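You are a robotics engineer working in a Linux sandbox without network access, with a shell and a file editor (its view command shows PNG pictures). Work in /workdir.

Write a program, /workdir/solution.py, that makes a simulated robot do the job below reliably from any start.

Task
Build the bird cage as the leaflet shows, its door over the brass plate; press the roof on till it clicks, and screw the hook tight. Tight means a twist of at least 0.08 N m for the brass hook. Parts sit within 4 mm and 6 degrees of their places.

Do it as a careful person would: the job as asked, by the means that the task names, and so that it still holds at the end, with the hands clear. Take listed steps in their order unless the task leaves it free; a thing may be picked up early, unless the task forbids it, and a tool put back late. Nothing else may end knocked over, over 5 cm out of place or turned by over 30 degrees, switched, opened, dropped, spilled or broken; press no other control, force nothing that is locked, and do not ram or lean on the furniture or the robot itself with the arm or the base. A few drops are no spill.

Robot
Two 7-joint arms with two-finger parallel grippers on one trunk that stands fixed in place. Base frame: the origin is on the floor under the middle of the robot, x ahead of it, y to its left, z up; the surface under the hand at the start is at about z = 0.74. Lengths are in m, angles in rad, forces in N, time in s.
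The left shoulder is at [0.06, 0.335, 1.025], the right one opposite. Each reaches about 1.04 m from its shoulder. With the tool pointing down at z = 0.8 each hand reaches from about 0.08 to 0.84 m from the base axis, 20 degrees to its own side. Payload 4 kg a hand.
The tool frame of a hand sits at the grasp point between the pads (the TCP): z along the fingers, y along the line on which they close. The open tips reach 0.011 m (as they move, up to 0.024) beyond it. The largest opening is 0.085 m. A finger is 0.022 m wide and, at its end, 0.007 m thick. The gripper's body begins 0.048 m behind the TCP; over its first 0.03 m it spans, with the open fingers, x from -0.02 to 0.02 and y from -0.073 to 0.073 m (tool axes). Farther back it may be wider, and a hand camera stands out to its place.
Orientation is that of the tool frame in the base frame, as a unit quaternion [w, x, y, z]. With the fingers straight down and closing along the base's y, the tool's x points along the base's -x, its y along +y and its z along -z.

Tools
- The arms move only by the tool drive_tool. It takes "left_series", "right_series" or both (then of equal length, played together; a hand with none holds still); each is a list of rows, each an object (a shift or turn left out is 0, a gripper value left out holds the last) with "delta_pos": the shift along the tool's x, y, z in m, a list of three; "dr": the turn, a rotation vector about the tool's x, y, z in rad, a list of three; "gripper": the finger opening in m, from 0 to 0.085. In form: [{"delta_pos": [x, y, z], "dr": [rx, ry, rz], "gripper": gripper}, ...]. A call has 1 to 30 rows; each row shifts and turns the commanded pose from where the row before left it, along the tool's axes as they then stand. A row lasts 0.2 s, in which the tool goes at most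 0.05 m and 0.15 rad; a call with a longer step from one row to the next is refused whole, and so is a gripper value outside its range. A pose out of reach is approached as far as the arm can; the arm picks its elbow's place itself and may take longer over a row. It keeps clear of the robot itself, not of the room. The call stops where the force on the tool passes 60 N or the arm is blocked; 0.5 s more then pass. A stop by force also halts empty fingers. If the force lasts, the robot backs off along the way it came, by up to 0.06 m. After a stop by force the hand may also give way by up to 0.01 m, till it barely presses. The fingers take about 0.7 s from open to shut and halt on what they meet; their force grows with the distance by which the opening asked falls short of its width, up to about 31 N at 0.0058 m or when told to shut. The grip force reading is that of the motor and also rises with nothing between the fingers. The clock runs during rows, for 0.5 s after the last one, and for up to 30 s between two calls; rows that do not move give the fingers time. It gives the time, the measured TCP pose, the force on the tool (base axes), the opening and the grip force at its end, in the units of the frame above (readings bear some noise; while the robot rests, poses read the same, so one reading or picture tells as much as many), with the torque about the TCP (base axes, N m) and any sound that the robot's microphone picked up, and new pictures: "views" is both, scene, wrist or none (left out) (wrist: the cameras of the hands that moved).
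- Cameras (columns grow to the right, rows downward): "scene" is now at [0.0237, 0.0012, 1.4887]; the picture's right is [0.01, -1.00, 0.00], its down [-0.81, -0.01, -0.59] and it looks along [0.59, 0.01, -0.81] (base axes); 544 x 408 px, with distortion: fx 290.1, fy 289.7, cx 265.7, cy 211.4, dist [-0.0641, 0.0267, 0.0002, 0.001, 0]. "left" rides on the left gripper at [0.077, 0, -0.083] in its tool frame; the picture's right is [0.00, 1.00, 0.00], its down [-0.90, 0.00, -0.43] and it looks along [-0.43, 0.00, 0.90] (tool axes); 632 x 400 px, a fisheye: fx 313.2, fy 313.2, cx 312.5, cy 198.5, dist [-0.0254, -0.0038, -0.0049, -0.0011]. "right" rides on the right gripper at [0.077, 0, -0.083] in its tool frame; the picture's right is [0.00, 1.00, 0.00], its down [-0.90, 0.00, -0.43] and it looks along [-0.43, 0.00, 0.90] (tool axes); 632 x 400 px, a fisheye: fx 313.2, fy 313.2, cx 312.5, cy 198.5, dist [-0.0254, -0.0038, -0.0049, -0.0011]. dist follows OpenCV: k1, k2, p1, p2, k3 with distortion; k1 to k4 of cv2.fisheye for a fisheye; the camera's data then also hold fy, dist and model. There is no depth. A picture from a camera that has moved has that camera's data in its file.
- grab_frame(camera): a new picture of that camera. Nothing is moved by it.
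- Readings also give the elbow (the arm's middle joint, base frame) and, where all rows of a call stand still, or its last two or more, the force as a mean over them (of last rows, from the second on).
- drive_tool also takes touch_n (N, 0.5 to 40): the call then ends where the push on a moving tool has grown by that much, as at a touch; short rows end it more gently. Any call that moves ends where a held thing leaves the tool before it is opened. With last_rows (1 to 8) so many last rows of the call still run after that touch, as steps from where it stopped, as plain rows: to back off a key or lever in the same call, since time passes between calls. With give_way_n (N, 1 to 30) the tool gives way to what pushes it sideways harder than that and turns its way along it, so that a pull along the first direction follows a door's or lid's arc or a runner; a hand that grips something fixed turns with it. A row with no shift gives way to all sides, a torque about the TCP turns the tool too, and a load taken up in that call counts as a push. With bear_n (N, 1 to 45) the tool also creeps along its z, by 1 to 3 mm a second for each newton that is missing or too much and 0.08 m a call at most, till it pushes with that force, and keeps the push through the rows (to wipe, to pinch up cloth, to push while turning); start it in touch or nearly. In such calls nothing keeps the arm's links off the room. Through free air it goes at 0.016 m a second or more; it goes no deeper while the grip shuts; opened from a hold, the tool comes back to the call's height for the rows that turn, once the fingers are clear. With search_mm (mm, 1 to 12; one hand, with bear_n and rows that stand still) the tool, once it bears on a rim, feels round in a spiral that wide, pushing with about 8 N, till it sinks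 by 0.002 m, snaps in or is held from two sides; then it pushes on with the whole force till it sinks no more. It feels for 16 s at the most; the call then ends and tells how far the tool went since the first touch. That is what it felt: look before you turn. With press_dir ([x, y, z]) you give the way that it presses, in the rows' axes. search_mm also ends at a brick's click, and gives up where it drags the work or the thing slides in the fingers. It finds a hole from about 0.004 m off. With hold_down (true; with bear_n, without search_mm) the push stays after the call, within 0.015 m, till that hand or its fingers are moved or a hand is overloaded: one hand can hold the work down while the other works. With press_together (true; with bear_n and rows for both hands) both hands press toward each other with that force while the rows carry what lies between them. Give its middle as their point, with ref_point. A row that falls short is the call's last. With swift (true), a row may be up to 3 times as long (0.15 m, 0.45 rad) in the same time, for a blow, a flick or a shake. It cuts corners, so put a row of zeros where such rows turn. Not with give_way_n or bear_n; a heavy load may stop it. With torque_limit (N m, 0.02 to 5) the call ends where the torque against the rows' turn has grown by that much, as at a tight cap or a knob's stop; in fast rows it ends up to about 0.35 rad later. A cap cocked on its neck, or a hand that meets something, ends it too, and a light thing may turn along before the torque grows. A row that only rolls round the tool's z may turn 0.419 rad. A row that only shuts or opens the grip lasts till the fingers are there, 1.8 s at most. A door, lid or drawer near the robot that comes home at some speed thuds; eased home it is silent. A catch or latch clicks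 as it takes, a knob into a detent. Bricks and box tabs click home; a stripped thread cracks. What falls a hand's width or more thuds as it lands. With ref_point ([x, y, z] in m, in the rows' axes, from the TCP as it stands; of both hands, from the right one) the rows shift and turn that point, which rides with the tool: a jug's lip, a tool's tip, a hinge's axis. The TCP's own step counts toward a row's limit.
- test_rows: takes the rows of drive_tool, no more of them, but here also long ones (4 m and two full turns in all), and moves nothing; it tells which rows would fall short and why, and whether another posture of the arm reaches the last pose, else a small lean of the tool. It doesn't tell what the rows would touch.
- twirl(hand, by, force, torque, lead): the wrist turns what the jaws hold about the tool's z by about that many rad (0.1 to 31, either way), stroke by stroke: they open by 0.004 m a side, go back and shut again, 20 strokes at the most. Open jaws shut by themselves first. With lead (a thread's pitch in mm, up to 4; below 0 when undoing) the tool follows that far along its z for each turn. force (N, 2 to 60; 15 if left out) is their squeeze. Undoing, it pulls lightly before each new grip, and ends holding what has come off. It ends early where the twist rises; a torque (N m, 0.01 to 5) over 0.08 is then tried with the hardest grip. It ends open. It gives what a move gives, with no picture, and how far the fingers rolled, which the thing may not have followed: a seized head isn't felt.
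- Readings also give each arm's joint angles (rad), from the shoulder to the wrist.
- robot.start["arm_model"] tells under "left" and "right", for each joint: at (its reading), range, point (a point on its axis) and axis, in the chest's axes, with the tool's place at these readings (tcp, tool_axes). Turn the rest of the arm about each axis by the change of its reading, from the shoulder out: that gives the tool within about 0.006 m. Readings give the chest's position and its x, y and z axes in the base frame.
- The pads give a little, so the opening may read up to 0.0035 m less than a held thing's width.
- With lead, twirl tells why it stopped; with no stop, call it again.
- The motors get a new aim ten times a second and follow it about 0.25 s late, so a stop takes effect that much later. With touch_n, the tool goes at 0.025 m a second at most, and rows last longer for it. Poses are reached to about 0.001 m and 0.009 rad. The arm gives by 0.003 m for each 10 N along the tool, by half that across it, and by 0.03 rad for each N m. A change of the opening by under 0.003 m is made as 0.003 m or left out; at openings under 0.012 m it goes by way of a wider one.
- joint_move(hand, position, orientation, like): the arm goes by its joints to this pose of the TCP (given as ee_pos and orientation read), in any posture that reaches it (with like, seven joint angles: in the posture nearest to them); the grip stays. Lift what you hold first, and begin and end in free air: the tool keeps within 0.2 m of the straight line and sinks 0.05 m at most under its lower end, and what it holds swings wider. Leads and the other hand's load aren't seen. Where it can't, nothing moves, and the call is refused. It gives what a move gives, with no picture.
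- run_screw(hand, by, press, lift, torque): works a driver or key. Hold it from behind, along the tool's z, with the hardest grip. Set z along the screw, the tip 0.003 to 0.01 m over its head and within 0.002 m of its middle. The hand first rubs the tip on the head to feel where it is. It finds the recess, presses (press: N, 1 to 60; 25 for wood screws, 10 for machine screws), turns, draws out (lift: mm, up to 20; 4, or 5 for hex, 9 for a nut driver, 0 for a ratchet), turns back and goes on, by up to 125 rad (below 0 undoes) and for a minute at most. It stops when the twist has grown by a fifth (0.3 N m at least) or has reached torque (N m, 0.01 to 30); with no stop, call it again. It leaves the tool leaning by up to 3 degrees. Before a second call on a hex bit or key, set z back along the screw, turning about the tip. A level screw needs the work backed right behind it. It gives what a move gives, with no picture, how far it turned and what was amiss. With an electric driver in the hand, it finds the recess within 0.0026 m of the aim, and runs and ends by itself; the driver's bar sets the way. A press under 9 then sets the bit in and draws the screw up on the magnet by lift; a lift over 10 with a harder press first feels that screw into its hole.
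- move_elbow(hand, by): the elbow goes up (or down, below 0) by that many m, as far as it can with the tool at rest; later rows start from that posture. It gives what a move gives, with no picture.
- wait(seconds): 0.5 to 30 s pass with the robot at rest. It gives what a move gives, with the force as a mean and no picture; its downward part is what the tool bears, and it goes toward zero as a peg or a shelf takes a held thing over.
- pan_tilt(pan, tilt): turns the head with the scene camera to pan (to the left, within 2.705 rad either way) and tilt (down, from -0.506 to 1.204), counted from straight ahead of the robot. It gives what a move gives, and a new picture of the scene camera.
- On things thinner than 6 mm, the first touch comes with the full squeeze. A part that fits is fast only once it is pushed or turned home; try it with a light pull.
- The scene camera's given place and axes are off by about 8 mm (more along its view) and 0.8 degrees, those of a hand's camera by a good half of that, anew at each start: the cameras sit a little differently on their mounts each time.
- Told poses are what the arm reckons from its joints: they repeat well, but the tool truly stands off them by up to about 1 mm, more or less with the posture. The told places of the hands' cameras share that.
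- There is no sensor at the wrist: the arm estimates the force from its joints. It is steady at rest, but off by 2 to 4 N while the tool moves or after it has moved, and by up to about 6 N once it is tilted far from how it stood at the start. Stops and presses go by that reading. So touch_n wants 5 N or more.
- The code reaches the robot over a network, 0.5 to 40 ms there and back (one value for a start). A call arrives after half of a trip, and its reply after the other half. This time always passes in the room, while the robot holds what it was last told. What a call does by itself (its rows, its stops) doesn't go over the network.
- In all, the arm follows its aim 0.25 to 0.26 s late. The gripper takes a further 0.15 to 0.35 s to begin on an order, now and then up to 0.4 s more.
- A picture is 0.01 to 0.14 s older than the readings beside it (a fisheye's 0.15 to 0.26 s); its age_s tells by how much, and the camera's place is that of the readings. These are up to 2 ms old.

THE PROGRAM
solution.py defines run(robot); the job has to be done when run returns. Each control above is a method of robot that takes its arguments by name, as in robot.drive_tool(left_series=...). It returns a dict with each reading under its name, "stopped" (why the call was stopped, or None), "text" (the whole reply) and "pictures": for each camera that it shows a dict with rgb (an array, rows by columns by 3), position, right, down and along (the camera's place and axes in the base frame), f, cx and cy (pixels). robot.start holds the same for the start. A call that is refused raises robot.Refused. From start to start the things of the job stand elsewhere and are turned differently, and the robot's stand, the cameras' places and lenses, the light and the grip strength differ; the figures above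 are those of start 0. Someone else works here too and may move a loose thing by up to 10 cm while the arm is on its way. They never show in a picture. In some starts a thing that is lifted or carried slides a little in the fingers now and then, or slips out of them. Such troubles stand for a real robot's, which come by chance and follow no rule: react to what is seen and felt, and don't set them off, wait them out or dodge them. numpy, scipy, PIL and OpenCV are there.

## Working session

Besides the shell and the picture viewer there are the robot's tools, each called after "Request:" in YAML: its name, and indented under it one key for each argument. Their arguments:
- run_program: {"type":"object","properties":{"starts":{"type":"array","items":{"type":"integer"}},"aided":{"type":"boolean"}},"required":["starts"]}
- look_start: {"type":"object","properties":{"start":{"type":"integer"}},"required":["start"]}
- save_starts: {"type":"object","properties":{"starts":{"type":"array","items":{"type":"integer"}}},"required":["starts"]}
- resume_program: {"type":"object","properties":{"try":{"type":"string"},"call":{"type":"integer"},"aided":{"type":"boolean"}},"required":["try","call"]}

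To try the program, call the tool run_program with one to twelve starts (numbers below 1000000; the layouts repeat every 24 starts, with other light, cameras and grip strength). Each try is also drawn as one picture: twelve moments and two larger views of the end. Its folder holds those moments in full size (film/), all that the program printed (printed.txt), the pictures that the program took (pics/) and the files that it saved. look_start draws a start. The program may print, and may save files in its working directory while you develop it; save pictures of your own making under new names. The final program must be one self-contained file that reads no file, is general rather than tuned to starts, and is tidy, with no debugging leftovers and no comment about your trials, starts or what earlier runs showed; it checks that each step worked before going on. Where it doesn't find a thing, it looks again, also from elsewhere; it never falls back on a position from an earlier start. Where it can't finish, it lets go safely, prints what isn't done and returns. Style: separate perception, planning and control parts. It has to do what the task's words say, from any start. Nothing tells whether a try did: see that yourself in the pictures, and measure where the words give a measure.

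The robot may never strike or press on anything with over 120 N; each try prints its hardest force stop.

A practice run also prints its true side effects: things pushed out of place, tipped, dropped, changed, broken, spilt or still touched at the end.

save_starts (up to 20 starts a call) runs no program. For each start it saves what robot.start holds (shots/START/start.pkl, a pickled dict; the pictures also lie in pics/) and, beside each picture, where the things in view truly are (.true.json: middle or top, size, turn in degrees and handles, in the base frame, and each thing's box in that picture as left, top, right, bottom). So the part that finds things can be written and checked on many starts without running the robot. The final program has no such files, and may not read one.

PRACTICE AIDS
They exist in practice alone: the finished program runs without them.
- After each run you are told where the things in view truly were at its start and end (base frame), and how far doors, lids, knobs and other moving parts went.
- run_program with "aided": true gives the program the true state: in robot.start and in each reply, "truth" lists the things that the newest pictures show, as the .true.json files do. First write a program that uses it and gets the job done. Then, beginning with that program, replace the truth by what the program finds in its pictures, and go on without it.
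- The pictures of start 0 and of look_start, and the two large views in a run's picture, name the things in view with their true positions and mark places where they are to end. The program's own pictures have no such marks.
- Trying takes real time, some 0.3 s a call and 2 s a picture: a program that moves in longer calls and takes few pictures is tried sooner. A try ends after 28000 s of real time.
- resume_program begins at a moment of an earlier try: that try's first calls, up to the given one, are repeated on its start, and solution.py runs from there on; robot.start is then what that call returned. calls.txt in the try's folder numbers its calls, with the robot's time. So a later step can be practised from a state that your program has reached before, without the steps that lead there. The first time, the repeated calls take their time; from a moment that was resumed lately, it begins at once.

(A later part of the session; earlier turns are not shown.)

```bash
cd /workdir; cat src/00_head.py src/10_models.py
```

```text
"""Builds the bird cage in the leaflet's order with two arms.

The file has four parts:
  models      the measured shapes of the kit's parts, the hand and the room
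  perception  finds parts in the pictures and fits their poses to the edges seen
  planning    arm postures, grips and the place to which the grille rack is drawn
  control     arm moves, and the assembly steps with their checks

Poses are 4 x 4 matrices in the base frame, in metres. Shapes are written in millimetres.
"""
import contextlib
import itertools
import math
import re
from collections import namedtuple
from functools import cached_property, lru_cache

import cv2
import numpy as np
from numpy.linalg import inv as inverse
from scipy.ndimage import gaussian_filter, gaussian_filter1d, maximum_filter
from scipy.spatial.transform import Rotation

MM = 0.001
DEG = math.pi / 180
TABLE_Z = 0.74
UP = np.array([0.0, 0.0, 1.0])


def shift(x=0.0, y=0.0, z=0.0):
    pose = np.eye(4)
    pose[:3, 3] = x, y, z
    return pose


def turn(axis, degrees):
    i, j = {"x": (1, 2), "y": (2, 0), "z": (0, 1)}[axis]
    pose = np.eye(4)
    pose[i, i] = pose[j, j] = math.cos(degrees * DEG)
    pose[j, i] = math.sin(degrees * DEG)
    pose[i, j] = -pose[j, i]
    return pose


def twist(six):
    """The pose of a shift and a rotation vector."""
    pose = shift(*six[:3])
    pose[:3, :3] = Rotation.from_rotvec(six[3:]).as_matrix()
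    return pose


def untwist(pose):
    return np.r_[pose[:3, 3], Rotation.from_matrix(pose[:3, :3]).as_rotvec()]


def apply(pose, points):
    return np.asarray(points) @ pose[:3, :3].T + pose[:3, 3]


def unit(vectors):
    return vectors / (np.linalg.norm(vectors, axis=-1, keepdims=True) + 1e-12)


def raised(pose, height):
    return shift(z=height) @ pose


def yaw_of(pose):
    return math.atan2(pose[1, 0], pose[0, 0]) / DEG


def tilt_of(pose):
    return math.acos(np.clip(pose[2, 2], -1, 1)) / DEG


def upright(x, y, z, yaw):
    return shift(x, y, z) @ turn("z", yaw)


def levelled(pose):
    return upright(*pose[:3, 3], yaw_of(pose))


def trued(pose):
    """The pose levelled, unless it is far from upright."""
    return levelled(pose) if tilt_of(pose) < 6 else pose


def gap(a, b):
    """Distance (m) and angle (degrees) between two poses."""
    six = untwist(inverse(a) @ b)
    return np.linalg.norm(six[:3]), np.linalg.norm(six[3:]) / DEG


def blend(a, b, share):
    return a @ twist(untwist(inverse(a) @ b) * share)


# ======================================================================================
# Models
# ======================================================================================

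# Colour of each material against the table's grey: log brightness, log(R/B), log(G/R),
# then the spread of each.
MATERIALS = {
    "table": (0.0, 0.02, 0.0, 0.6, 0.14, 0.08),
    "wood": (-0.25, 0.73, -0.38, 0.7, 0.26, 0.12),
    "bamboo": (0.2, 0.62, -0.22, 0.6, 0.20, 0.08),
    "pine": (0.0, 0.44, -0.19, 0.6, 0.16, 0.08),
    "brass": (0.25, 1.05, -0.26, 0.6, 0.32, 0.10),
    "green": (-0.25, -0.19, 0.36, 0.7, 0.16, 0.16),
    "china": (0.8, 0.05, -0.03, 0.22, 0.16, 0.09),
    "blue": (0.0, -0.4, 0.08, 0.7, 0.4, 0.15),
    "rubber": (-0.6, 0.05, -0.02, 0.6, 0.2, 0.12),
    "steel": (0.25, 0.0, 0.0, 0.6, 0.2, 0.12),
    "hollow": (-0.4, 0.1, -0.03, 0.9, 0.5, 0.25),
    "unknown": (0.0, 0.0, 0.0, 3.0, 3.0, 3.0),
    "hand": (0.0, 0.0, 0.0, 3.0, 3.0, 3.0),
}
MATERIAL = {name: index for index, name in enumerate(MATERIALS)}
COLOURS = np.array(list(MATERIALS.values()), np.float32)

Solid = namedtuple("Solid", "pose half round material traced bore", defaults=[0.0])


def box(material, x, y, z, traced=True):
    spans = np.array([x, y, z], float) * MM
    return Solid(shift(*spans.mean(1)), abs(spans[:, 1] - spans[:, 0]) / 2, False, material, traced)


def rod(material, start, end, diameter, traced=True):
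    start, end = np.array(start, float) * MM, np.array(end, float) * MM
    pose = shift(*(start + end) / 2)
    pose[:3, :3] = Rotation.align_vectors([end - start], [UP])[0].as_matrix()
    half = np.array([diameter * MM, diameter * MM, np.linalg.norm(end - start)]) / 2
    return Solid(pose, half, True, material, traced)


def disc(material, diameter, z, at=(0, 0), traced=True):
    return rod(material, (*at, z[0]), (*at, z[1]), diameter, traced)


def tube(material, diameter, bore, z, at=(0, 0), traced=True):
    return disc(material, diameter, z, at, traced)._replace(bore=bore * MM / 2)


def wire(material, points, diameter):
    return [rod(material, a, b, diameter) for a, b in zip(points, points[1:])]


def copies(solids, yaws):
    return [s._replace(pose=turn("z", yaw) @ s.pose) for yaw in yaws for s in solids]


def both(span):
    return [span, (-span[1], -span[0])]


class Shape:
    """A rigid thing made of boxes and cylinders, with points along its edges."""

    def __init__(self, solids, spacing=4.0):
        self.solids, self.spacing = solids, spacing
        self.axes = np.array([s.pose[:3, :3] for s in solids])
        self.centres = np.array([s.pose[:3, 3] for s in solids])
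        self.halves = np.array([s.half for s in solids])
        self.round = np.array([s.round for s in solids])
        self.bores = np.array([s.bore for s in solids])
        self.materials = np.array([MATERIAL[s.material] for s in solids])
        self.low, self.high = self.bounds(np.eye(4))
        self.middle = (self.low + self.high) / 2

    def bounds(self, pose):
        x, y, z = np.moveaxis(abs(pose[:3, :3] @ self.axes) * self.halves[:, None], -1, 0)
        centres, extent = apply(pose, self.centres), np.where(self.round[:, None], np.hypot(x, y), x + y) + z
        return (centres - extent).min(0), (centres + extent).max(0)

    @cached_property
    def creases(self):
        return [edge for solid in self.solids if solid.traced for edge in self._creases(solid)]

    @cached_property
    def cloud(self):
        """Points all over the shape, for judging clearances."""
        points = [edge[0] for solid in self.solids for edge in self._creases(solid)]
        points += [s.pose[:3, 3] + np.outer(self._along(s.half[2]), s.pose[:3, 2]) for s in self.solids if s.round]
        points = np.vstack(points)
        return points[np.unique(np.floor(points / (6 * MM)), axis=0, return_index=True)[1]]

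    def filling(self, count):
        """Points spread evenly over the bulk of the shape, thin bars left out."""
        chance = np.random.default_rng(0)
        sizes = np.sort(self.halves, axis=1)
        areas = sizes[:, 2] * sizes[:, 1] * (sizes[:, 1] > 1.6 * MM)
        some = chance.choice(len(areas), count, p=areas / areas.sum())
        local = chance.uniform(-1, 1, (count, 3))
        local[:, :2] /= np.maximum(np.linalg.norm(local[:, :2], axis=1) * self.round[some], 1)[:, None]
        return self.centres[some] + np.einsum("mij,mj->mi", self.axes[some], local * self.halves[some])

    def _along(self, half):
        count = int(2 * half / (self.spacing * MM))
        return ((np.arange(count) + 0.5) * 2 / max(count, 1) - 1) * max(half - MM, 0)

    def _creases(self, solid):
        axes = solid.pose[:3, :3]
        if solid.round:
            for radius, end in itertools.product((solid.half[0], solid.bore), (-1, 1)):
                if radius > 4 * MM:
                    count = int(2 * math.pi * radius / (self.spacing * MM)) + 4
                    angle = np.arange(count) * 2 * math.pi / count
                    out = np.c_[np.cos(angle), np.sin(angle), np.zeros(count)]
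                    yield apply(solid.pose, out * radius + end * solid.half[2] * UP), np.cross(UP, out) @ axes.T
            return
        for i in range(3):
            steps = self._along(solid.half[i])
            for signs in itertools.product((-1, 1), repeat=2):
                points = np.tile((signs[:i] + (0,) + signs[i:]) * solid.half, (len(steps), 1))
                points[:, i] = steps
                yield apply(solid.pose, points), np.tile(axes[:, i], (len(steps), 1))

    def distance(self, points, limit=0.03):
        """The distance to the nearest of the points, up to a limit; below 0 inside."""
        points = points[((points > self.low - limit) & (points < self.high + limit)).all(1)]
        local = abs((points - self.centres[:, None]) @ self.axes)
        local[self.round, :, 0] = np.hypot(local[self.round, :, 0], local[self.round, :, 1])
        local[self.round, :, 1] = -1
        excess = local - self.halves[:, None]
        distances = np.linalg.norm(np.maximum(excess, 0), axis=2) + np.minimum(excess.max(2), 0)
        return distances.min(initial=limit)

    def room_among(self, pose, things):
        """The distance from the shape at this pose to the nearest thing; below 0 if it reaches into one."""
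        return min(thing.shape.distance(apply(inverse(thing.pose) @ pose, self.cloud)) for thing in things)

    def edges(self, eye):
        """Edge points and their directions, with the outlines of cylinders seen from eye."""
        edges = list(self.creases)
        for solid in self.solids:
            if solid.round and solid.traced:
                axis, centre, radius = solid.pose[:3, 2], solid.pose[:3, 3], solid.half[0]
                across = np.cross(axis, centre - eye)
                sine = radius / max(np.linalg.norm(across), radius)
                side = unit(across) * radius * math.sqrt(1 - sine ** 2)
                line = centre + np.cross(axis, unit(across)) * radius * sine + np.outer(self._along(solid.half[2]), axis)
                edges += [(line + sign * side, np.tile(axis, (len(line), 1))) for sign in (-1, 1)]
        return np.vstack([e[0] for e in edges]), np.vstack([e[1] for e in edges])

    def cast(self, eye, rays):
        """Depth, solid index and face normal of each ray's first hit."""
        start = np.einsum("mji,mj->mi", self.axes, eye - self.centres)[:, None]
        way = rays @ self.axes + 1e-12
        half = self.halves[:, None]
        near = (-np.sign(way) * half - start) / way
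        far = (np.sign(way) * half - start) / way
        curved = self.round
        a = (way[curved, :, :2] ** 2).sum(2)
        b = (way[curved, :, :2] * start[curved, :, :2]).sum(2)
        c = (start[curved, :, :2] ** 2).sum(2)
        outer, inner = (np.sqrt(np.maximum(b * b - a * (c - radii[curved, None] ** 2), 0))
                        for radii in (self.halves[:, 0], self.bores))
        in_bore = abs(a * np.maximum(near[curved, :, 2], (-b - outer) / a) + b) < inner
        near[curved, :, :2] = (np.where(in_bore, inner - b, -b - outer) / a)[..., None]
        far[curved, :, :2] = ((outer - b) / a)[..., None]
        entry = near.max(2)
        entry[(entry >= far.min(2)) | (entry <= 0)] = np.inf
        first, each = entry.argmin(0), np.arange(len(rays))
        return entry[first, each], first, self.axes[first, :, near[first, each].argmax(1)]


GROOVE = 95.2 * MM      # from the cage's middle to the plane of a grille
SILL = 29 * MM          # the grilles stand this high in the frame
RECESS = 17 * MM        # and the floor pan this high
POST_TOP = 178.3 * MM
PIN_TOP = 188 * MM
PIN = 97.6              # mm from the middle to a pin or eyelet, along each axis
QUARTERS = (0, 90, 180, 270)

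FRAME = Shape(
    [box("wood", (-107.2, 107.2), (-107.2, 107.2), (0, 10)),
     box("wood", (-80, 80), (-80, 80), (10, 18), traced=False),
     box("brass", (-106.8, -100.3), (-30, 30), (15, 28.5))]
    + copies([box("wood", (71.9, 106.2), (-106.2, 71.9), (10, 28)),
              box("wood", (91.4, 104.1), (91.4, 104.1), (28, 178.4)),
              box("wood", (86.4, 91.4), (98.9, 104.1), (28, 178.4)),
              box("wood", (98.9, 104.1), (86.4, 91.4), (28, 178.4)),
              box("wood", (86.4, 91.5), (86.4, 91.5), (28, 178.4)),
              disc("brass", 6.3, (178.4, 188), (PIN, PIN))], QUARTERS), spacing=6)

PLATE = np.linspace((-103.5, -27, 28.5), (-103.5, 27, 28.5), 13) * MM      # along the top of the brass plate

PAN = Shape([box("green", (-67, 67), (-67, 67), (0, 3), traced=False)]
            + copies([box("green", (67.6, 70.3), (-63.3, 63.3), (2, 20.3), traced=False),
                      rod("green", (68.9, -63.3, 1.7), (68.9, 63.3, 1.7), 3)]
                     + wire("green", [(69, -63.3, 20.3), (69, 63.3, 20.3), (63.3, 69, 20.3)], 3), QUARTERS), spacing=5)

GRILLE_TOP = 148 * MM
BARS = np.arange(-6, 7) * 12.5


def grille(extras, opening=0):
    """x runs along a grille, y through it and z up from its foot."""
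    rails = [box("bamboo", (-90, 90), (-3, 3), (136, 148)),
             box("bamboo", (-80.3, 80.3), (-3, 3), (78, 84.6)),
             box("bamboo", (-80.3, 80.3), (-3, 3), (0, 11.7))]
    stiles = [box("bamboo", x, (-3, 3), (0, 136)) for x in both((80.3, 90))]
    bars = [rod("bamboo", (x, 0, 84 if abs(x) < opening else 11), (x, 0, 136), 3, traced=False) for x in BARS]
    return Shape(rails + stiles + bars + extras, spacing=5)


RINGS = [(43, 25.2), (-43, 25.2)]       # middles of the cup rings on the back grille

SIDE_GRILLE = grille([box("wood", (-10.5, 10.5), (3, 16.5), (66, 69.5))]
                     + [box("wood", x, (3, 16.5), (69.5, 81.8)) for x in both((6.7, 10.5))])
BACK_GRILLE = grille([tube("brass", 37.2, 30.8, (80.2, 84.3), at) for at in RINGS]
                     + [box("brass", (x - 5, x + 5), (3, 8), (80.2, 84.3)) for x, _ in RINGS])
FRONT_GRILLE = grille([box("wood", (-34, 34), (-12.9, -3), (12, 14.6))]
                      + [box("wood", x, (-12.9, 2.6), (14.6, 70.5)) for x in both((30.3, 34))]
                      + [box("wood", x, (-12.9, -10), (14.6, 70.5)) for x in both((25.1, 30.3))], opening=28)

SHELF = 18 * MM         # top of each holder's base plate
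SLOTS = np.array([-83.5, -35, 20, 75]) * MM
RACK = Shape([box("pine", (-100, 100), (-100, 100), (0, 18))]
             + [box("pine", x, (slot / MM + y[0], slot / MM + y[1]), (18, 50), traced=False)
                for slot in SLOTS for x in both((75, 92)) for y in both((3.5, 7.5))], spacing=6)

PERCH = Shape([rod("wood", (-90, 0, 0), (90, 0, 0), 12)])
PERCH_HOLDER = Shape([box("pine", (-80, 80), (-22, 22), (0, 18))]
                     + [box("pine", x, y, (18, 34), traced=False) for x in both((55, 66)) for y in both((6.5, 10))])

CUP = Shape([tube("china", 30, 23.6, (1, 15.8)), tube("china", 37, 30.6, (13, 31)),
             disc("china", 23.7, (1, 2), traced=False), disc("hollow", 23.6, (2, 3.3)),
             tube("hollow", 30.6, 23.7, (15.8, 16))], spacing=3)

DOOR = Shape([box("wood", (-28.9, 28.9), (-2.3, 2.3), (62, 71.8)), box("wood", (-22.3, 22.3), (-2.3, 2.3), (0, 11.5)),
              box("brass", (-6.3, 6.3), (-19.4, -2.3), (60.5, 70.9))]
             + [box("wood", x, (-2.3, 2.3), (0, 62)) for x in both((22.3, 28.9))]
             + [rod("bamboo", (x, 0, 11.5), (x, 0, 62), 3, traced=False) for x in (-11, 0, 11)], spacing=3)
DOOR_HOLDER = Shape([box("pine", (-64.8, 64.8), (-29.8, 29.8), (0, 17.5))]
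                    + [box("pine", (-53.2, 3.2), y, (17.5, 42)) for y in both((4, 7))])

COLLAR = Shape([disc("brass", 25.8, (0, 12))], spacing=2)
HOOK = Shape(COLLAR.solids
             + wire("brass", [(0, 0, 12), (0, 0, 26)]
                    + [(16.1 * math.cos(a * DEG), 0, 44.5 + 16.1 * math.sin(a * DEG)) for a in range(-60, 211, 30)], 4.5),
             spacing=3)

HUB_TOP, STUD_TOP = 52 * MM, 63 * MM    # over the roof's underside
THREAD, THREAD_PITCH = 5.5 * MM, 1 * MM
ROOF = Shape([disc("wood", 39.5, (31.5, 36.5)), disc("wood", 27.6, (36.5, 52)), disc("brass", 4.6, (52, 63))]
             + copies([box("wood", (89.2, 103.7), (-90, 90), (0, 10)),
                       disc("brass", 20.5, (0, 10.2), (PIN, PIN)),
                       disc("hollow", 8.3, (9, 10.25), (PIN, PIN))]
                      + [rod("bamboo", (17, y / 5, 31), (92, y, 11), 3, traced=False) for y in np.arange(-6, 7) * 14.5],
                      QUARTERS))

# The bare part of the table; the leaflet lies beyond it.
TABLE = Shape([box("table", (410, 850), (-600, 550), (700, 740), traced=False)])


def fingertip(opening):
    """How far the fingertips reach beyond the TCP at this opening."""
    return 0.0108 + math.sqrt(0.0575 ** 2 - (opening / 2 - 0.0057) ** 2) - 0.044


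@lru_cache(maxsize=None)
def hand_shape(opening):
    """The gripper, its camera and the wrist, in the tool frame."""
    inner, tip = opening / 2 / MM, fingertip(opening) / MM
    hull = [box("hand", (-20, 20), (-42, 42), (-90, -48)), disc("hand", 78, (-310, -88)),
            box("hand", (-58, -36), (-15, 15), (-118, -78)), box("hand", (36, 100), (-15, 15), (-120, -78)),
            box("hand", (35, 78), (-47, 47), (-167, -133))]
    pads = []
    for side in (-1, 1):
        knuckle = (0, side * (54 + inner / 4), -59 - 0.6 * inner)
        pads += [box("rubber", (-11, 11), (side * inner, side * (inner + 1.5)), (tip - 37.5, tip))]
        hull += [box("steel", (-11, 11), (side * (inner + 1.5), side * (inner + 7)), (tip - 37.5, tip))]
        hull += [box("hand", (-10, 10), (side * (inner + 7), side * (inner + 13.5)), (tip - 37, tip - 4)),
                 box("hand", (-14, 14), (side * (inner + 1), side * (inner + 29)), (tip - 51, tip - 37)),
                 rod("hand", (0, side * (inner + 24), tip - 43), knuckle, 16),
                 rod("hand", (0, side * 31, -80), np.add(knuckle, (0, side * 8, 0)), 20)]
        hull += [rod("hand", (x, side * (inner + 8), tip - 41), (x, side * 14, -72), 14) for x in (-13, 13)]
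    return Shape(pads + [solid._replace(traced=False) for solid in hull], spacing=2)
```

```bash
cd /workdir; cat src/20_vision.py
```

```text
# ======================================================================================
# Perception: pictures, and the fitting of shapes to their edges
# ======================================================================================

# The hand camera as told, in the tool frame.
MOUNT = shift(0.0772, 0, -0.0832) @ turn("y", -25.45) @ turn("z", 90)


def spread(*mm_and_degrees):
    """How far a pose may be off, along and about its own x, y and z; 0 holds it fixed."""
    return np.array(mm_and_degrees, float) * [MM, MM, MM, DEG, DEG, DEG]


ARM_ERROR = spread(0.7, 0.7, 0.7, 0.12, 0.12, 0.12)
MOUNT_ERROR = spread(3.5, 3.5, 6.5, 0.4, 0.4, 0.4)
NOWHERE = shift(z=-20)      # the pose of what has not been found: out of every sight and way


class Thing:
    """A shape at a pose."""

    def __init__(self, name, shape, pose=NOWHERE):
        self.name, self.shape, self.pose = name, shape, pose


class Group(Thing):
    """Things that are fitted as one body, about a pose of its own."""

    def __init__(self, members, pose):
        self.members = {member: inverse(pose) @ member.pose for member in members}
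        solids = [solid._replace(pose=place @ solid.pose)
                  for member, place in self.members.items() for solid in member.shape.solids]
        super().__init__(members[0].name, Shape(solids, members[0].shape.spacing), pose)

    def commit(self):
        for member, place in self.members.items():
            member.pose = self.pose @ place


class Camera:
    """What is learnt about one camera: its mounting error and its colour cast."""

    def __init__(self, name):
        self.name = name
        self.pose = np.eye(4)
        self.grey = None


class Picture:
    """One picture. Its pose is the error of the arm that carried the camera."""

    def __init__(self, data, camera, opening):
        self.data, self.camera = data, camera
        self.rgb = data["rgb"].astype(np.float32)
        u, _, vt = np.linalg.svd(np.array([data["right"], data["down"], data["along"]]).T)
        self.told = shift(*data["position"])
        self.told[:3, :3] = u @ vt
        self.pose = np.eye(4)
        self.pads = hand_shape(round(opening, 4))

    @property
    def carrier(self):
        return self.told @ self.pose

    @property
    def tool(self):
        return self.carrier @ inverse(MOUNT)

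    @property
    def view(self):
        return self.carrier @ self.camera.pose

    def _bent(self, angle):
        """The fisheye lens: how far from the picture's middle an angle of sight falls, in focal lengths."""
        k, square = self.data["dist"], np.minimum(angle, 1.2) ** 2
        return angle * (1 + square * (k[0] + square * (k[1] + square * (k[2] + square * k[3]))))

    def project(self, points):
        """Pixel positions of points, and which of them lie in the picture."""
        x, y, z = np.moveaxis(apply(inverse(self.view), points), -1, 0)
        data, radius = self.data, np.hypot(x, y) + 1e-12
        angle = np.arctan2(radius, z)
        scale = self._bent(angle) / radius
        pixels = np.stack([data["f"] * x * scale + data["cx"], data["fy"] * y * scale + data["cy"]], -1)
        height, width = self.rgb.shape[:2]
        inside = (angle < 1.02) & (pixels > 3).all(-1) & (pixels < (width - 4, height - 4)).all(-1)
        return pixels, inside

    def rays(self, step):
        """The direction of sight of every step-th pixel, as rows by columns."""
        data = self.data
        v, u = np.mgrid[:self.rgb.shape[0]:step, :self.rgb.shape[1]:step]
        flat = np.dstack([(u - data["cx"]) / data["f"], (v - data["cy"]) / data["fy"]])
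        angles = np.linspace(0, 1.2, 100)
        angle = np.interp(np.linalg.norm(flat, axis=2, keepdims=True), self._bent(angles), angles)
        return np.dstack([unit(flat) * np.sin(angle), np.cos(angle)]) @ self.view[:3, :3].T

    def sample(self, pixels):
        pixels = np.clip(pixels, -10, 2000).astype(np.float32)
        return cv2.remap(self.rgb, pixels, None, cv2.INTER_CUBIC, borderMode=cv2.BORDER_REPLICATE)

    def tones(self, colours):
        """Colours in the terms of MATERIALS. A camera's first picture, a view of the whole table, sets its grey."""
        if self.camera.grey is None:
            self.camera.grey = self._table_grey()
        return raw_tones(colours) - self.camera.grey

    def _table_grey(self):
        x, y = np.meshgrid(np.arange(0.44, 1.0, 0.006), np.arange(-0.58, 0.54, 0.006))
        pixels, inside = self.project(np.dstack([x, y, np.full_like(x, TABLE_Z)]))
        tones = raw_tones(self.sample(pixels))[inside]
        grey = np.array([4.4, -0.15, 0.08], np.float32)
        for width in (0.3, 0.2, 0.12, 0.1):
            alike = abs(tones[:, 1:] - grey[1:]).max(1) < width
            if alike.sum() > 300:
                grey = np.median(tones[alike], 0)
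        return grey


def raw_tones(colours):
    r, g, b = np.moveaxis(np.log(np.maximum(colours, 0) + 6), -1, 0)
    return np.stack([0.3 * r + 0.55 * g + 0.15 * b, r - b, g - r], -1)


def likeness(tones, colours):
    """0 to 1: how well tones agree with rows of COLOURS. In shadow, colours say less."""
    off = (tones - colours[..., :3]) / colours[..., 3:]
    shade = np.maximum(-off[..., 0], 0)
    return np.exp(-0.5 * ((off[..., 0] + 0.6 * shade) ** 2 + (off[..., 1:] ** 2).sum(-1) / (1 + 0.7 * shade ** 2)))


def first_hits(things, eye, rays):
    """Depth, material and face normal of what each ray meets first."""
    depth = np.full(len(rays), 10.0)
    material = np.full(len(rays), MATERIAL["unknown"])
    normal = np.zeros((len(rays), 3))
    for thing in things:
        shape = thing.shape
        start, ways = apply(inverse(thing.pose), eye), rays @ thing.pose[:3, :3] + 1e-12
        a, b = (shape.low - start) / ways, (shape.high - start) / ways
        entry = np.maximum(np.minimum(a, b).max(1), 0)
        near = np.flatnonzero((entry < np.maximum(a, b).min(1)) & (entry < depth))
        if len(near):
            distance, solid, face = shape.cast(start, ways[near])
            hit = distance < depth[near]
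            depth[near[hit]] = distance[hit]
            material[near[hit]] = shape.materials[solid[hit]]
            normal[near[hit]] = face[hit] @ thing.pose[:3, :3].T
    return depth, material, normal


class Trace:
    """The edges of one thing that one picture should show, and the evidence across each."""
    STEP = 0.5
    SHAPE_ERROR = 0.6 * MM

    def __init__(self, picture, thing, scenery, reach, coarse):
        self.picture, self.thing = picture, thing
        self._select(scenery)
        if len(self.points):
            self._scan(reach, np.clip(0.22 / self.distance, 1, 4)[:, None] if coarse else 1)

    def _select(self, scenery):
        picture, pose = self.picture, self.thing.pose
        eye = picture.view[:3, 3]
        local, tangent = self.thing.shape.edges(apply(inverse(pose), eye))
        points, tangent = apply(pose, local), tangent @ pose[:3, :3].T
        across = np.cross(unit(points - eye), tangent)
        keep = picture.project(points)[1] & (np.linalg.norm(across, axis=1) > 0.25)
        local, points, tangent, across = local[keep], points[keep], tangent[keep], unit(across[keep])
        distance = np.linalg.norm(points - eye, axis=1)
        steps = np.array([-1.8, -0.03, 0.03, 1.8])[:, None, None] / picture.data["f"]
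        rays = unit(unit(points - eye) + steps * across).reshape(-1, 3)
        depth, material, normal = (a.reshape(4, len(points), *a.shape[1:]) for a in first_hits(scenery, eye, rays))

        def same_face(i, j):
            return (material[i] == material[j]) & (np.linalg.norm(abs(normal[i]) - abs(normal[j]), axis=1) < 0.3)

        keep = abs(depth[1:3].min(0) - distance) < 1.5 * MM
        keep &= same_face(0, 1) & same_face(2, 3) & ~same_face(1, 2)
        keep &= (material != MATERIAL["hand"]).all(0) & (depth.min(0) > distance - 12 * MM)
        self.points, self.sides = local[keep], material[1:3, keep]
        self.tangent, self.across, self.distance = tangent[keep], across[keep], distance[keep]
        self.grain = np.clip(self.SHAPE_ERROR * picture.data["f"] / self.distance, 1, 2)       # pixels

    def _scan(self, reach, stride):
        """Looks across each edge, as far as reach times stride pixels."""
        picture, points = self.picture, apply(self.thing.pose, self.points)
        self.pixels = picture.project(points)[0]
        along = unit(picture.project(points + 1e-4 * self.tangent)[0] - self.pixels)
        normal = along[:, ::-1] * (1, -1)
        side = picture.project(points + 1e-4 * self.across)[0] - self.pixels
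        normal *= np.sign((normal * side).sum(1))[:, None]
        self.normal = normal / stride
        offsets = np.arange(-reach - 2, reach + 2.01, self.STEP)
        lines = self.pixels[:, None] + offsets[:, None] * (normal * stride)[:, None]
        colours = np.mean([picture.sample(lines + k * along[:, None]) for k in (-2, -1, 0, 1, 2)], 0)
        self.offsets = offsets[4:-4]
        slope = np.linalg.norm(colours[:, 2:] - colours[:, :-2], axis=2)
        before, slope, after = slope[:, 2:-4], slope[:, 3:-3], slope[:, 4:-2]
        peak = (slope >= before) & (slope > after)
        self.places = self.offsets + self.STEP * peak * (after - before) / (2 * (2 * slope - before - after) + 1e-6)
        tones = picture.tones(colours)
        plausible = [0.12 + likeness(tones[:, part], COLOURS[materials][:, None]) ** 0.5
                     for part, materials in zip((slice(1, -7), slice(7, -1)), self.sides)]
        contrast = (slope / (0.14 * colours[:, 4:-4].mean(2) + 6)) ** 2
        self.evidence = peak * contrast / (1 + contrast) * plausible[0] * plausible[1]

    def linearise(self):
        """Where each edge lies across its scan line now, and how that changes as it moves."""
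        points = apply(self.thing.pose, self.points)
        moved = points + 1e-5 * np.vstack([np.zeros(3), np.eye(3)])[:, None]
        offsets = ((self.picture.project(moved)[0] - self.pixels) * self.normal).sum(2)
        return points, offsets[0], (offsets[1:] - offsets[0]).T / 1e-5


class Fit:
    """Adjusts the poses of things, cameras and pictures till the shapes' edges meet those seen.

    free maps each of them to its spread; targets are the things whose edges are used.
    """
    NOISE = 1.0     # pixels; more than one edge point's error, as neighbours err alike

    def __init__(self, pictures, targets, scenery, free, fingers=False):
        self.pictures, self.targets, self.free, self.fingers = pictures, targets, free, fingers
        self.scenery = [thing for thing in scenery if thing not in targets] + targets
        self.prior = {item: item.pose for item in free}
        self.scale = np.concatenate(list(free.values()))
        self.state = np.zeros(len(self.scale))
        self.traces, self.found = [], []
        self.information = np.eye(len(self.scale))

    def _set(self, state):
        self.state = state
        for item, six in zip(self.free, (state * self.scale).reshape(-1, 6)):
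            item.pose = self.prior[item] @ twist(six)

    def _trace(self, targets, reach, coarse=False):
        self.traces = []
        for picture in self.pictures:
            hand = [Thing("pads", picture.pads, picture.tool)]
            for thing in targets + (hand if self.fingers else []):
                trace = Trace(picture, thing, self.scenery + hand, reach, coarse and thing in targets)
                if len(trace.points):
                    self.traces.append(trace)

    def _linearise(self):
        offsets, rows = [], []
        for trace in self.traces:
            picture, riding = trace.picture, trace.thing not in self.targets
            if riding:
                trace.thing.pose = picture.tool
            points, offset, gradient = trace.linearise()
            movers = {trace.thing: (trace.thing.pose, 1), picture.camera: (picture.view, -1)}
            if not riding:
                movers[picture] = (picture.carrier, -1)
            block = np.zeros((len(points), len(self.free), 6))
            for index, item in enumerate(self.free):
                if item in movers:
                    pose, sign = movers[item]
                    axes = (pose @ inverse(item.pose) @ self.prior[item])[:3, :3]
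                    block[:, index] = sign * np.c_[gradient @ axes, np.cross(points - pose[:3, 3], gradient) @ axes]
            offsets.append(offset)
            rows.append(block.reshape(len(points), -1) * self.scale)
        return np.concatenate(offsets), np.vstack(rows)

    def search(self, reach=14):
        """Draws many poses from the spreads and narrows down on those with most evidence for the first target."""
        self._trace(self.targets[:1], reach, coarse=True)
        if not self.traces:
            return self
        offsets, rows = self._linearise()
        evidence = np.vstack([trace.evidence for trace in self.traces])
        some = slice(None, None, len(rows) // 400 + 1)
        offsets, rows, evidence = offsets[some], rows[some], evidence[some]
        chance = np.random.default_rng(0)
        draws = self.state + 1.2 * chance.standard_normal((3000, len(self.state))) * (self.scale > 0)
        draws[0] = self.state
        for blur in (reach / 5, reach / 7, reach / 10, 1.0, 0.7):
            smooth = gaussian_filter1d(evidence, blur / Trace.STEP, axis=1, mode="constant")
            smooth = np.log(0.15 + smooth * 2.5 * blur / Trace.STEP)
            smooth = np.pad(smooth - smooth.mean(1, keepdims=True), ((0, 0), (1, 1)))
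            bins = np.rint((offsets + (draws - self.state) @ rows.T + reach) / Trace.STEP).astype(int) + 1
            score = smooth[np.arange(len(rows)), np.clip(bins, 0, smooth.shape[1] - 1)].sum(1)
            best = draws[np.argsort(2 * (draws ** 2).sum(1) - score)[:40]]
            steps = best[chance.integers(40, size=1500)] - best[chance.integers(40, size=1500)]
            draws = np.vstack([best, best[chance.integers(40, size=1500)] + steps * chance.random((1500, 1))])
        self._set(best[0])
        return self

    def refine(self, widths=(2.0, 1.5, 1.0)):
        """Least squares on the nearest good edges, taken from ever narrower bands."""
        for band in (widths, (0.8, 0.7, 0.6)):
            self._trace(self.targets, math.ceil(4 * band[0]))
            if not self.traces:
                break
            evidence = np.vstack([trace.evidence for trace in self.traces])
            places = np.vstack([trace.places for trace in self.traces])
            grain = np.concatenate([trace.grain for trace in self.traces])
            for width in np.repeat(band, 2):
                offsets, rows = self._linearise()
                misses = places - offsets[:, None]
                weights = evidence * np.exp(-0.5 * (misses / (width * grain[:, None])) ** 2)
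                best = np.arange(len(rows)), weights.argmax(1)
                miss, weight = misses[best], weights[best] / self.NOISE ** 2
                self.information = rows.T @ (rows * weight[:, None]) + np.eye(len(self.state))
                self._set(self.state + np.linalg.solve(self.information, rows.T @ (weight * miss) - self.state))
            hits = (abs(miss) < grain) & (evidence[best] > 0.2)
            self.found = np.split(hits, np.cumsum([len(trace.points) for trace in self.traces])[:-1])
        return self

    def _hits(self, thing, picture=None):
        hits = [found[trace.sides[0] != trace.sides[1]] for trace, found in zip(self.traces, self.found)
                if trace.thing is thing and picture in (None, trace.picture)]
        return np.concatenate(hits + [np.zeros(5, bool)])

    def support(self, thing, picture=None):
        """The share of a thing's edges against other materials that was found where it should be."""
        return self._hits(thing, picture).mean()

    def surplus(self, thing):
        """How many more of those edge points were found in a picture than chance would give."""
        return (self._hits(thing) - 0.45).sum() / len(self.pictures)

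    def best_support(self, thing):
        return max(self.support(thing, picture) for picture in self.pictures)
```

```bash
cd /workdir; cat src/25_search.py src/30_scene.py
```

```text
# ======================================================================================
# Perception: searching the whole table by colour
# ======================================================================================

class Chart:
    """Views from above, at any height, of how well the pictures' colours suit each material."""
    CELL = 0.003
    LEVEL = 0.008
    X, Y = np.meshgrid(np.arange(0.25, 1.06, CELL), np.arange(-0.76, 0.74, CELL), indexing="ij")
    RIM = 55        # cells around the part of the table that is searched
    UNSEEN = -0.15  # the log odds of a place that no picture shows

    def __init__(self, pictures, known):
        self.odds = {picture: np.where(self._clear(picture, known), self._odds(picture), np.float32(self.UNSEEN))
                     for picture in pictures}
        self.layers = {}

    @staticmethod
    def _odds(picture):
        """Log odds at each pixel: of each material against the bare table, and of the table against the rest."""
        tones = picture.tones(cv2.GaussianBlur(picture.rgb, (0, 0), 0.6))
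        likely = np.array([likeness(tones, colour) for colour in COLOURS]) + 0.1
        table = likely[MATERIAL["table"]]
        odds = likely / np.maximum(table, 0.35)
        odds[[MATERIAL["table"], MATERIAL["hollow"]]] = table / np.maximum(table, likely[MATERIAL["china"]].clip(0.35))
        return np.log(odds).astype(np.float32)

    @staticmethod
    def _clear(picture, known):
        """1 where a pixel shows the table or what stands on it, 0 where it shows the hand or a known thing."""
        a, b = (angles.ravel() for angles in np.meshgrid(np.arange(-1.1, 1.1, 0.02), np.arange(-0.7, 0.7, 0.02)))
        rays = np.c_[np.sin(a) * np.cos(b), np.sin(b), np.cos(a) * np.cos(b)] @ picture.view[:3, :3].T
        eye = picture.view[:3, 3]
        blocks = [Thing("hand", picture.pads, picture.tool)] + [thing for thing in known if thing.shape is not TABLE]
        clear = np.ones(picture.rgb.shape[:2], np.float32)
        for pixel in picture.project(eye + rays[first_hits(blocks, eye, rays)[0] < 2])[0]:
            cv2.circle(clear, np.rint(pixel).astype(int).tolist(), 8, 0, -1)
        return clear

    def layer(self, material, level):
        if (material, level) not in self.layers:
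            points = np.dstack([self.X, self.Y, np.full_like(self.X, TABLE_Z + level * self.LEVEL)])
            total, weights = 0.3 * self.UNSEEN, 0.3
            for picture, odds in self.odds.items():
                if (picture, level) not in self.layers:
                    pixels, inside = picture.project(points)
                    weight = inside * unit(picture.view[:3, 3] - points)[..., 2] ** 4
                    self.layers[picture, level] = np.clip(pixels, -10, 2000).astype(np.float32), weight.astype(np.float32)
                pixels, weight = self.layers[picture, level]
                total = total + weight * cv2.remap(odds[material], pixels, None, cv2.INTER_LINEAR)
                weights = weights + weight
            layer = total / weights
            self.layers[material, level] = (layer + cv2.dilate(layer, np.ones((3, 3)))) / 2
        return self.layers[material, level]

    def _template(self, shape):
        """Points on a shape's top and on the table around it, about as many of each kind."""
        x, y = np.meshgrid(*(np.arange(shape.low[i] - 0.013, shape.high[i] + 0.014, 2 * MM) for i in (0, 1)))
        eye = np.array([0, 0, 9.0])
        rays = unit(np.c_[x.ravel(), y.ravel(), np.zeros(x.size)] - eye)
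        depth, material, _ = first_hits([Thing("sought", shape, np.eye(4))], eye, rays)
        bare = material == MATERIAL["unknown"]
        points = eye + rays * np.where(bare, 9 / -rays[:, 2], depth)[:, None]
        material[bare] = MATERIAL["table"]
        hollow = material == MATERIAL["hollow"]
        points[hollow, 2] = np.median(points[~bare & ~hollow, 2])
        near, far = (cv2.dilate((~bare).reshape(x.shape).astype(np.uint8), np.ones((k, k))).ravel() for k in (5, 15))
        kinds = np.c_[material, np.rint(points[:, 2] / self.LEVEL).astype(int)]
        usable = ~bare | (far > near)
        chance, chosen = np.random.default_rng(0), []
        for kind in np.unique(kinds[usable], axis=0):
            members = np.flatnonzero(usable & (kinds == kind).all(1))
            chosen += list(chance.choice(members, min(int(2 * math.sqrt(len(members))), 80, len(members)), replace=False))
        return points[chosen, :2], kinds[chosen]

    def places(self, shape, yaws):
        """Yields the upright poses at which the colours suit the shape, the best first."""
        points, kinds = self._template(shape)
        rim, (rows, columns) = self.RIM, self.X.shape
        scores = np.zeros((len(yaws), rows - 2 * rim, columns - 2 * rim), np.float32)
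        for score, yaw in zip(scores, yaws):
            cells = np.rint(points @ turn("z", yaw)[:2, :2].T / self.CELL).astype(int).clip(-rim, rim) + rim
            for (i, j), kind in zip(cells, kinds):
                score += self.layer(*kind)[i:i + score.shape[0], j:j + score.shape[1]]
        x, y = self.X[rim:-rim, rim:-rim], self.Y[rim:-rim, rim:-rim]
        while True:
            k, i, j = np.unravel_index(scores.argmax(), scores.shape)
            yield upright(x[i, j], y[i, j], TABLE_Z, yaws[k])
            alike = abs((np.array(yaws) - yaws[k] + 180) % 360 - 180) < 10
            scores[alike[:, None, None] & (np.hypot(x - x[i, j], y - y[i, j]) < 0.016)] = -np.inf


class Strays:
    """The space over the table, marked where the pictures show a shape's colours that no known thing accounts for."""
    CELL = 0.004
    LOW, HIGH = np.array([0.38, -0.64, TABLE_Z - 0.008]), np.array([0.87, 0.58, TABLE_Z + 0.25])
    FLIPS = [np.eye(4)] + [turn(axis, 180) for axis in "xyz"]
    ALL_WAYS = [turn("z", 137.5 * i) @ turn("y", math.acos(z) / DEG) for i, z in enumerate(np.linspace(-0.98, 0.98, 50))]

    def __init__(self, shape, pictures, known):
        self.shape = shape
        cells = np.stack(np.meshgrid(*(np.arange(a, b, self.CELL) for a, b in zip(self.LOW, self.HIGH)), indexing="ij"), -1)
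        total, views = np.zeros((2, *cells.shape[:3]), np.float32)
        for picture in pictures:
            odds, depth = self._odds(picture, known)
            for points, slab_total, slab_views in zip(cells, total, views):
                pixels, inside = picture.project(points)
                u, v = np.rint(pixels[inside]).astype(int).T
                clear = np.linalg.norm(points[inside] - picture.view[:3, 3], axis=1) < depth[v // 2, u // 2] + 2 * MM
                slab_total[inside] += clear * odds[v, u]
                slab_views[inside] += clear
        self.odds = (total - 1.5) / (views + 1.5)

    def _odds(self, picture, known):
        """At each pixel, the log odds of the shape's materials against those expected there, and the depth expected."""
        rays = picture.rays(2)
        depth, material, _ = first_hits(known + [Thing("hand", picture.pads, picture.tool)],
                                        picture.view[:3, 3], rays.reshape(-1, 3))
        tones, material = picture.tones(cv2.GaussianBlur(picture.rgb, (0, 0), 0.6)), material.reshape(rays.shape[:2])
        own = np.max([likeness(tones, COLOURS[index]) for index in set(self.shape.materials) - {MATERIAL["hollow"]}], 0)
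        expected = np.zeros_like(own)
        for index in np.unique(material):
            there = cv2.resize(cv2.dilate((material == index).astype(np.uint8), np.ones((3, 3))), own.shape[::-1])
            expected = np.maximum(expected, there * likeness(tones, COLOURS[index]))
        return np.log((own + 0.1) / (expected + 0.1)), depth.reshape(material.shape)

    def places(self):
        """Poses at which the shape covers most of what is marked, with the turns that colours cannot tell apart."""
        found, turns = (self._blobs()[:3], self.ALL_WAYS) if self.shape is CUP else (self._covers()[:8], self.FLIPS)
        return [pose @ tumble @ shift(*-self.shape.middle) for pose in found for tumble in turns]

    def _blobs(self):
        volume = gaussian_filter(np.maximum(self.odds, -1), 2)
        peaks = np.argwhere(volume == maximum_filter(volume, 15))
        return [shift(*self.LOW + peak * self.CELL) for peak in peaks[np.argsort(-volume[tuple(peaks.T)])]]

    def _covers(self):
        chance, points = np.random.default_rng(0), self.shape.filling(160) - self.shape.middle
        radius = np.linalg.norm(points, axis=1).max()

        def scores(volume, turns, spots):
            cells = np.rint((points @ turns.as_matrix().transpose(0, 2, 1) + spots[:, None] - self.LOW) / self.CELL)
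            return volume.take(np.ravel_multi_index(cells.astype(int).transpose(2, 0, 1), volume.shape, "clip")).mean(1)

        # Many poses start with one of their points on a marked cell. They climb by chance steps; the worse ones drop out.
        marked = np.maximum(self.odds, 0).ravel().astype(float) ** 2 + 1e-9
        seeds = np.transpose(np.unravel_index(chance.choice(marked.size, 20000, p=marked / marked.sum()), self.odds.shape))
        turns = Rotation.random(len(seeds), random_state=0)
        spots = self.LOW + seeds * self.CELL - turns.apply(points[chance.integers(len(points), size=len(seeds))])
        for keep, stride in ((5000, 0.16), (1500, 0.1), (600, 0.05), (400, 0.025)):
            step = stride * (radius + 0.02)
            volume = gaussian_filter(np.maximum(self.odds, -1), 0.4 * step / self.CELL)
            best = np.argsort(-scores(volume, turns, spots))[:keep]
            turns, spots = turns[best], spots[best]
            score = scores(volume, turns, spots)
            for _ in range(30):
                shifts, spins = chance.normal(0, step, (2, keep, 3)) * chance.random((2, keep, 1))
                new_turns = Rotation.from_rotvec(spins / radius) * turns
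                new_score = scores(volume, new_turns, spots + shifts)
                better = (new_score > score)[:, None]
                turns = Rotation.from_quat(np.where(better, new_turns.as_quat(), turns.as_quat()))
                spots, score = spots + better * shifts, np.maximum(score, new_score)
        poses = []
        for index in np.argsort(-score):
            pose = twist(np.r_[spots[index], turns[index].as_rotvec()])
            if all(np.linalg.norm((pose - other)[:3, 3]) > 0.012 or pose[:3, 2] @ other[:3, 2] < 0.9 for other in poses):
                poses.append(pose)
        return poses


# ======================================================================================
# Perception: the things on the table
# ======================================================================================

ROUGH = spread(7, 7, 0, 0, 0, 4)
FINE = spread(2, 2, 0, 0, 0, 1.2)
LOOSE = spread(1.5, 1.5, 1.5, 1.2, 1.2, 1.2)        # more play than this marks a way in which a part can slip
POOR_FIT, GOOD_FIT, SURE_FIT = 0.25, 0.4, 0.6      # shares of a thing's edges that are found
# Guesses at a part's slide in the fingers: how far down (mm), the widening of its play, the reach of the
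# search (pixels) and the support needed.
SLIDES = [(0, 1, 14, POOR_FIT), (0, 2.5, 22, GOOD_FIT), (7, 2, 18, GOOD_FIT), (15, 2, 18, GOOD_FIT)]

# The yaws at which each shape is sought, counted from its last one.
YAWS = {FRAME: range(-44, 45, 4), PAN: range(-45, 45, 5), ROOF: range(-44, 45, 4), RACK: range(-180, 180, 4),
        PERCH_HOLDER: range(-90, 90, 5), DOOR_HOLDER: range(-180, 180, 6), CUP: [0]}


def arm_errors(pictures):
    return {picture: ARM_ERROR for picture in pictures}


def nearest(pictures, pose, count):
    return sorted(pictures, key=lambda picture: np.linalg.norm((picture.view - pose)[:2, 3]))[:count]


class Scene:
    """All things of the job, as last seen."""

    def __init__(self):
        self.frame = Thing("cage frame", FRAME)
        self.pan = Thing("floor pan", PAN)
        self.rack = Thing("grille rack", RACK)
        self.front = Thing("front grille", FRONT_GRILLE)
        self.sides = [Thing(f"{which} side grille", SIDE_GRILLE) for which in ("first", "second")]
        self.back = Thing("back grille", BACK_GRILLE)
        self.cups = [Thing(f"{which} seed cup", CUP) for which in ("first", "second")]
        self.perch = Thing("perch", PERCH)
        self.perch_holder = Thing("perch holder", PERCH_HOLDER)
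        self.door = Thing("sliding door", DOOR)
        self.door_holder = Thing("door holder", DOOR_HOLDER)
        self.roof = Thing("roof", ROOF)
        self.hook = Thing("hook", HOOK)
        self.table = Thing("table", TABLE, np.eye(4))
        self.grilles = [self.front, *self.sides, self.back]
        self.things = [self.frame, self.pan, self.roof, self.rack, *self.grilles, self.perch_holder, self.perch,
                       self.door_holder, self.door, self.hook, *self.cups]
        # The holder that each part comes in, and its place there.
        self.homes = {self.perch: (self.perch_holder, shift(z=0.032)),
                      self.door: (self.door_holder, shift(-0.025, 0, SHELF)),
                      self.hook: (self.door_holder, shift(0.045, 0, SHELF) @ turn("z", 90)),
                      **{grille: (self.rack, shift(0, slot, SHELF)) for grille, slot in zip(self.grilles, SLOTS)}}
        for part, (_, place) in self.homes.items():
            part.pose = NOWHERE @ place
        self.fallen = {}        # the parts that may lie any way up, and the poses from which they fell
        # The parts that each holder has in it, and how far they may shift there.
        self.holders = {self.frame: [], self.rack: list(self.grilles), self.perch_holder: [self.perch],
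                        self.door_holder: [self.door, self.hook]}
        self.slack = {self.frame: spread(1, 1, 0, 0, 0, 1), self.rack: spread(4, 0.6, 0, 1.2, 0, 0.3),
                      self.perch_holder: spread(4, 0.7, 0, 0, 0, 0.5), self.door_holder: spread(2, 1, 0, 1.5, 0, 2)}

    def company(self, thing):
        """The thing with its holder and all else that is in that holder, the holder first."""
        for holder, parts in self.holders.items():
            if thing is holder or thing in parts:
                return [holder, *parts]
        return [thing]

    def take_out(self, part):
        """Notes that a part is on its own, at a known pose."""
        self.fallen.pop(part, None)
        for parts in self.holders.values():
            if part in parts:
                parts.remove(part)

    def put_in(self, part, holder):
        self.take_out(part)
        if holder is not part:
            self.holders[holder].append(part)

    def lose(self, part):
        """Notes that a part has to be searched for, any way up."""
        start = self.fallen.get(part, part.pose)
        self.take_out(part)
        self.fallen[part], part.pose = start, NOWHERE

    def scenery(self, without=()):
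        return [thing for thing in self.things + [self.table] if thing not in without]

    def adjust(self, members, pictures, play, enough=GOOD_FIT):
        """Refits things that stand together. Returns whether they were seen there."""
        group = Group(members, levelled(members[0].pose))
        fit = Fit(pictures, [group], self.scenery(members), {group: play, **arm_errors(pictures)}).search().refine()
        seen = fit.best_support(group) > enough
        if seen:
            group.commit()
        return seen

    def settle(self, holder, pictures):
        """Refits a holder's parts one by one, then the holder. Returns those of them that were seen."""
        plays = {**{part: self.slack[holder] for part in self.holders[holder]}, holder: FINE}
        return [thing for thing, play in plays.items() if self.adjust([thing], pictures, play)]

    def relocate(self, thing, pictures, play):
        """Refits a thing near where it was; one in a holder with that holder first. Returns whether it was seen."""
        members = self.company(thing)
        if len(members) == 1:
            return self.adjust(members, pictures, play)
        return self.adjust(members, pictures, play, POOR_FIT) and thing in self.settle(members[0], pictures)

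    def upright_places(self, thing, pictures, count):
        members = self.company(thing)
        yaws = np.add(YAWS[thing.shape], yaw_of(thing.pose))
        places = Chart(pictures, self.scenery(members)).places(Group(members, thing.pose).shape, yaws)
        return list(itertools.islice(places, count))

    def find(self, thing, pictures):
        """Searches the table for a thing, with all that it holds. Returns those of them that were found."""
        members = self.company(thing)
        group, scenery = Group(members, thing.pose), self.scenery(members)
        best, found = SURE_FIT if len(members) == 1 else GOOD_FIT, None
        for group.pose in [thing.pose] + self.upright_places(thing, pictures, 5):
            near = nearest(pictures, group.pose, 2)
            fit = Fit(near, [group], scenery, {group: ROUGH, **arm_errors(near)}).search().refine()
            if fit.support(group) > best and thing.shape.room_among(group.pose, scenery) > -4 * MM:
                best, found = fit.support(group), (group.pose, near)
        if found is None:
            return []
        group.pose, near = found
        group.commit()
        return members if len(members) == 1 or thing is self.frame else self.settle(thing, near)

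    def find_fallen(self, part, pictures):
        """Puts a part that may lie any way up at the pose that suits the pictures best. Returns whether that is sure."""
        shape, scenery = part.shape, self.scenery([part])

        def refit(pose, play, count):
            part.pose = pose
            group = Group([part], pose @ shift(*shape.middle))
            near = nearest(pictures, group.pose, count)
            fit = Fit(near, [group], scenery, {group: play, **arm_errors(near)}).search().refine()
            group.commit()
            sunk = min(shape.room_among(part.pose, scenery), 0)
            # A grille looks much alike from both sides, but it seldom spins round as it falls.
            spun = part in self.grilles and part.pose[:3, 0] @ self.fallen[part][:3, 0] < 0
            return fit.surplus(group) * math.exp(-(sunk / 0.008) ** 2 - 0.2 * spun), part.pose

        part.pose = NOWHERE
        poses = [pose for pose in Strays(shape, pictures, scenery).places() if shape is not PAN or tilt_of(pose) < 90]
        if part in self.homes:
            poses.append(self.homes[part][0].pose @ self.homes[part][1])
        else:
            poses += self.upright_places(part, pictures, 3)
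        swing = min(1 + 5 * MM / np.linalg.norm(shape.middle - shape.low) / DEG, 12)
        for play, count in ((spread(4, 4, 4, swing, swing, swing), 4), (spread(2, 2, 2, 3, 3, 3), 8)):
            merits, poses = zip(*sorted((refit(pose, play, count) for pose in poses), key=lambda pair: -pair[0])[:8])
        afloat = shape.bounds(poses[0])[0][2] - TABLE_Z
        part.pose = raised(poses[0], -afloat if afloat < 4 * MM else 0)
        if shape is PERCH:
            part.pose = part.pose @ turn("x", math.atan2(-part.pose[2, 1], part.pose[2, 2]) / DEG)
        in_rack = inverse(self.rack.pose) @ part.pose
        if part in self.grilles and tilt_of(in_rack) < 6 and (abs(in_rack[:3, 3] - (0, 0, SHELF)) < (0.03, 0.1, 0.005)).all():
            self.put_in(part, self.rack)
        return merits[0] > 3.5

    def take_stock(self, pictures):
        """Finds everything anew. Returns the things that are not seen."""
        seen = []
        for thing in self.things:
            if thing is self.company(thing)[0] and thing.shape in YAWS and thing not in self.fallen:
                seen += self.find(thing, pictures)
        return [thing for thing in self.things if thing not in seen]

    def face_plate(self, pictures):
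        """Turns the frame's pose so that its brass plate lies where the most brass is seen."""
        def brass(pose, picture):
            pixels, inside = picture.project(apply(pose, PLATE))
            return np.mean(inside * likeness(picture.tones(picture.sample(pixels[None]))[0], COLOURS[MATERIAL["brass"]]))

        self.frame.pose = max((self.frame.pose @ turn("z", yaw) for yaw in QUARTERS),
                              key=lambda pose: sum(brass(pose, picture) ** 2 for picture in pictures))

    @staticmethod
    def calibrate_on_pads(pictures):
        """Fits the hand cameras' mounting errors to the finger pads."""
        for camera in {picture.camera: None for picture in pictures}:
            own = [picture for picture in pictures if picture.camera is camera]
            camera.pose = np.eye(4)
            Fit(own, [], [], {camera: MOUNT_ERROR}, fingers=True).search(40).search(24).search(10).refine()

    def calibrate_on_frame(self, pictures):
        """Fits the mounting errors to the pads and the frame at once. Returns whether all pictures agree."""
        Fit(pictures, [self.frame], self.scenery(), {self.frame: ROUGH}).search().refine()
        free = {self.frame: ROUGH, **{picture.camera: MOUNT_ERROR for picture in pictures}, **arm_errors(pictures)}
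        fit = Fit(pictures, [self.frame], self.scenery(), free, fingers=True).refine((3, 2, 1.5)).refine()
        return all(fit.support(self.frame, picture) > GOOD_FIT for picture in pictures)

    def refit_cage(self, pictures, hands):
        """Refits the frame, which may slide, and moves its parts along. Returns whether it was seen."""
        cage = Group(self.company(self.frame), self.frame.pose)
        free = {self.frame: FINE, **arm_errors(pictures)}
        seen = Fit(pictures, [self.frame], self.scenery() + hands, free).search().refine().best_support(self.frame)
        if seen > POOR_FIT:
            cage.pose = self.frame.pose
        cage.commit()
        return seen > POOR_FIT

    def sight(self, part, pivot, play, pictures, hands, receivers=None):
        """Fits a part that may have moved about pivot. Returns whether it was seen.

        With receivers (the parts that it goes into, with their play) it is fitted against the cage.
        """
        held = Group([part], pivot)
        cage = {} if receivers is None else {self.frame: 0 * FINE, **receivers}
        best, found = -1, None
        for sag, widening, reach, enough in SLIDES:
            held.pose = raised(pivot, -sag * MM)
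            free = {held: play * np.where(play > LOOSE, widening, 1), **arm_errors(pictures), **cage}
            fit = Fit(pictures, [held, *cage], self.scenery([part]) + hands, free).search(reach).refine()
            if fit.best_support(held) > enough and fit.support(held) > best + 0.07:
                best, found = fit.support(held), held.pose
            if best > 0.7:
                break
        if found is not None:
            held.pose = found
            held.commit()
        return found is not None
```

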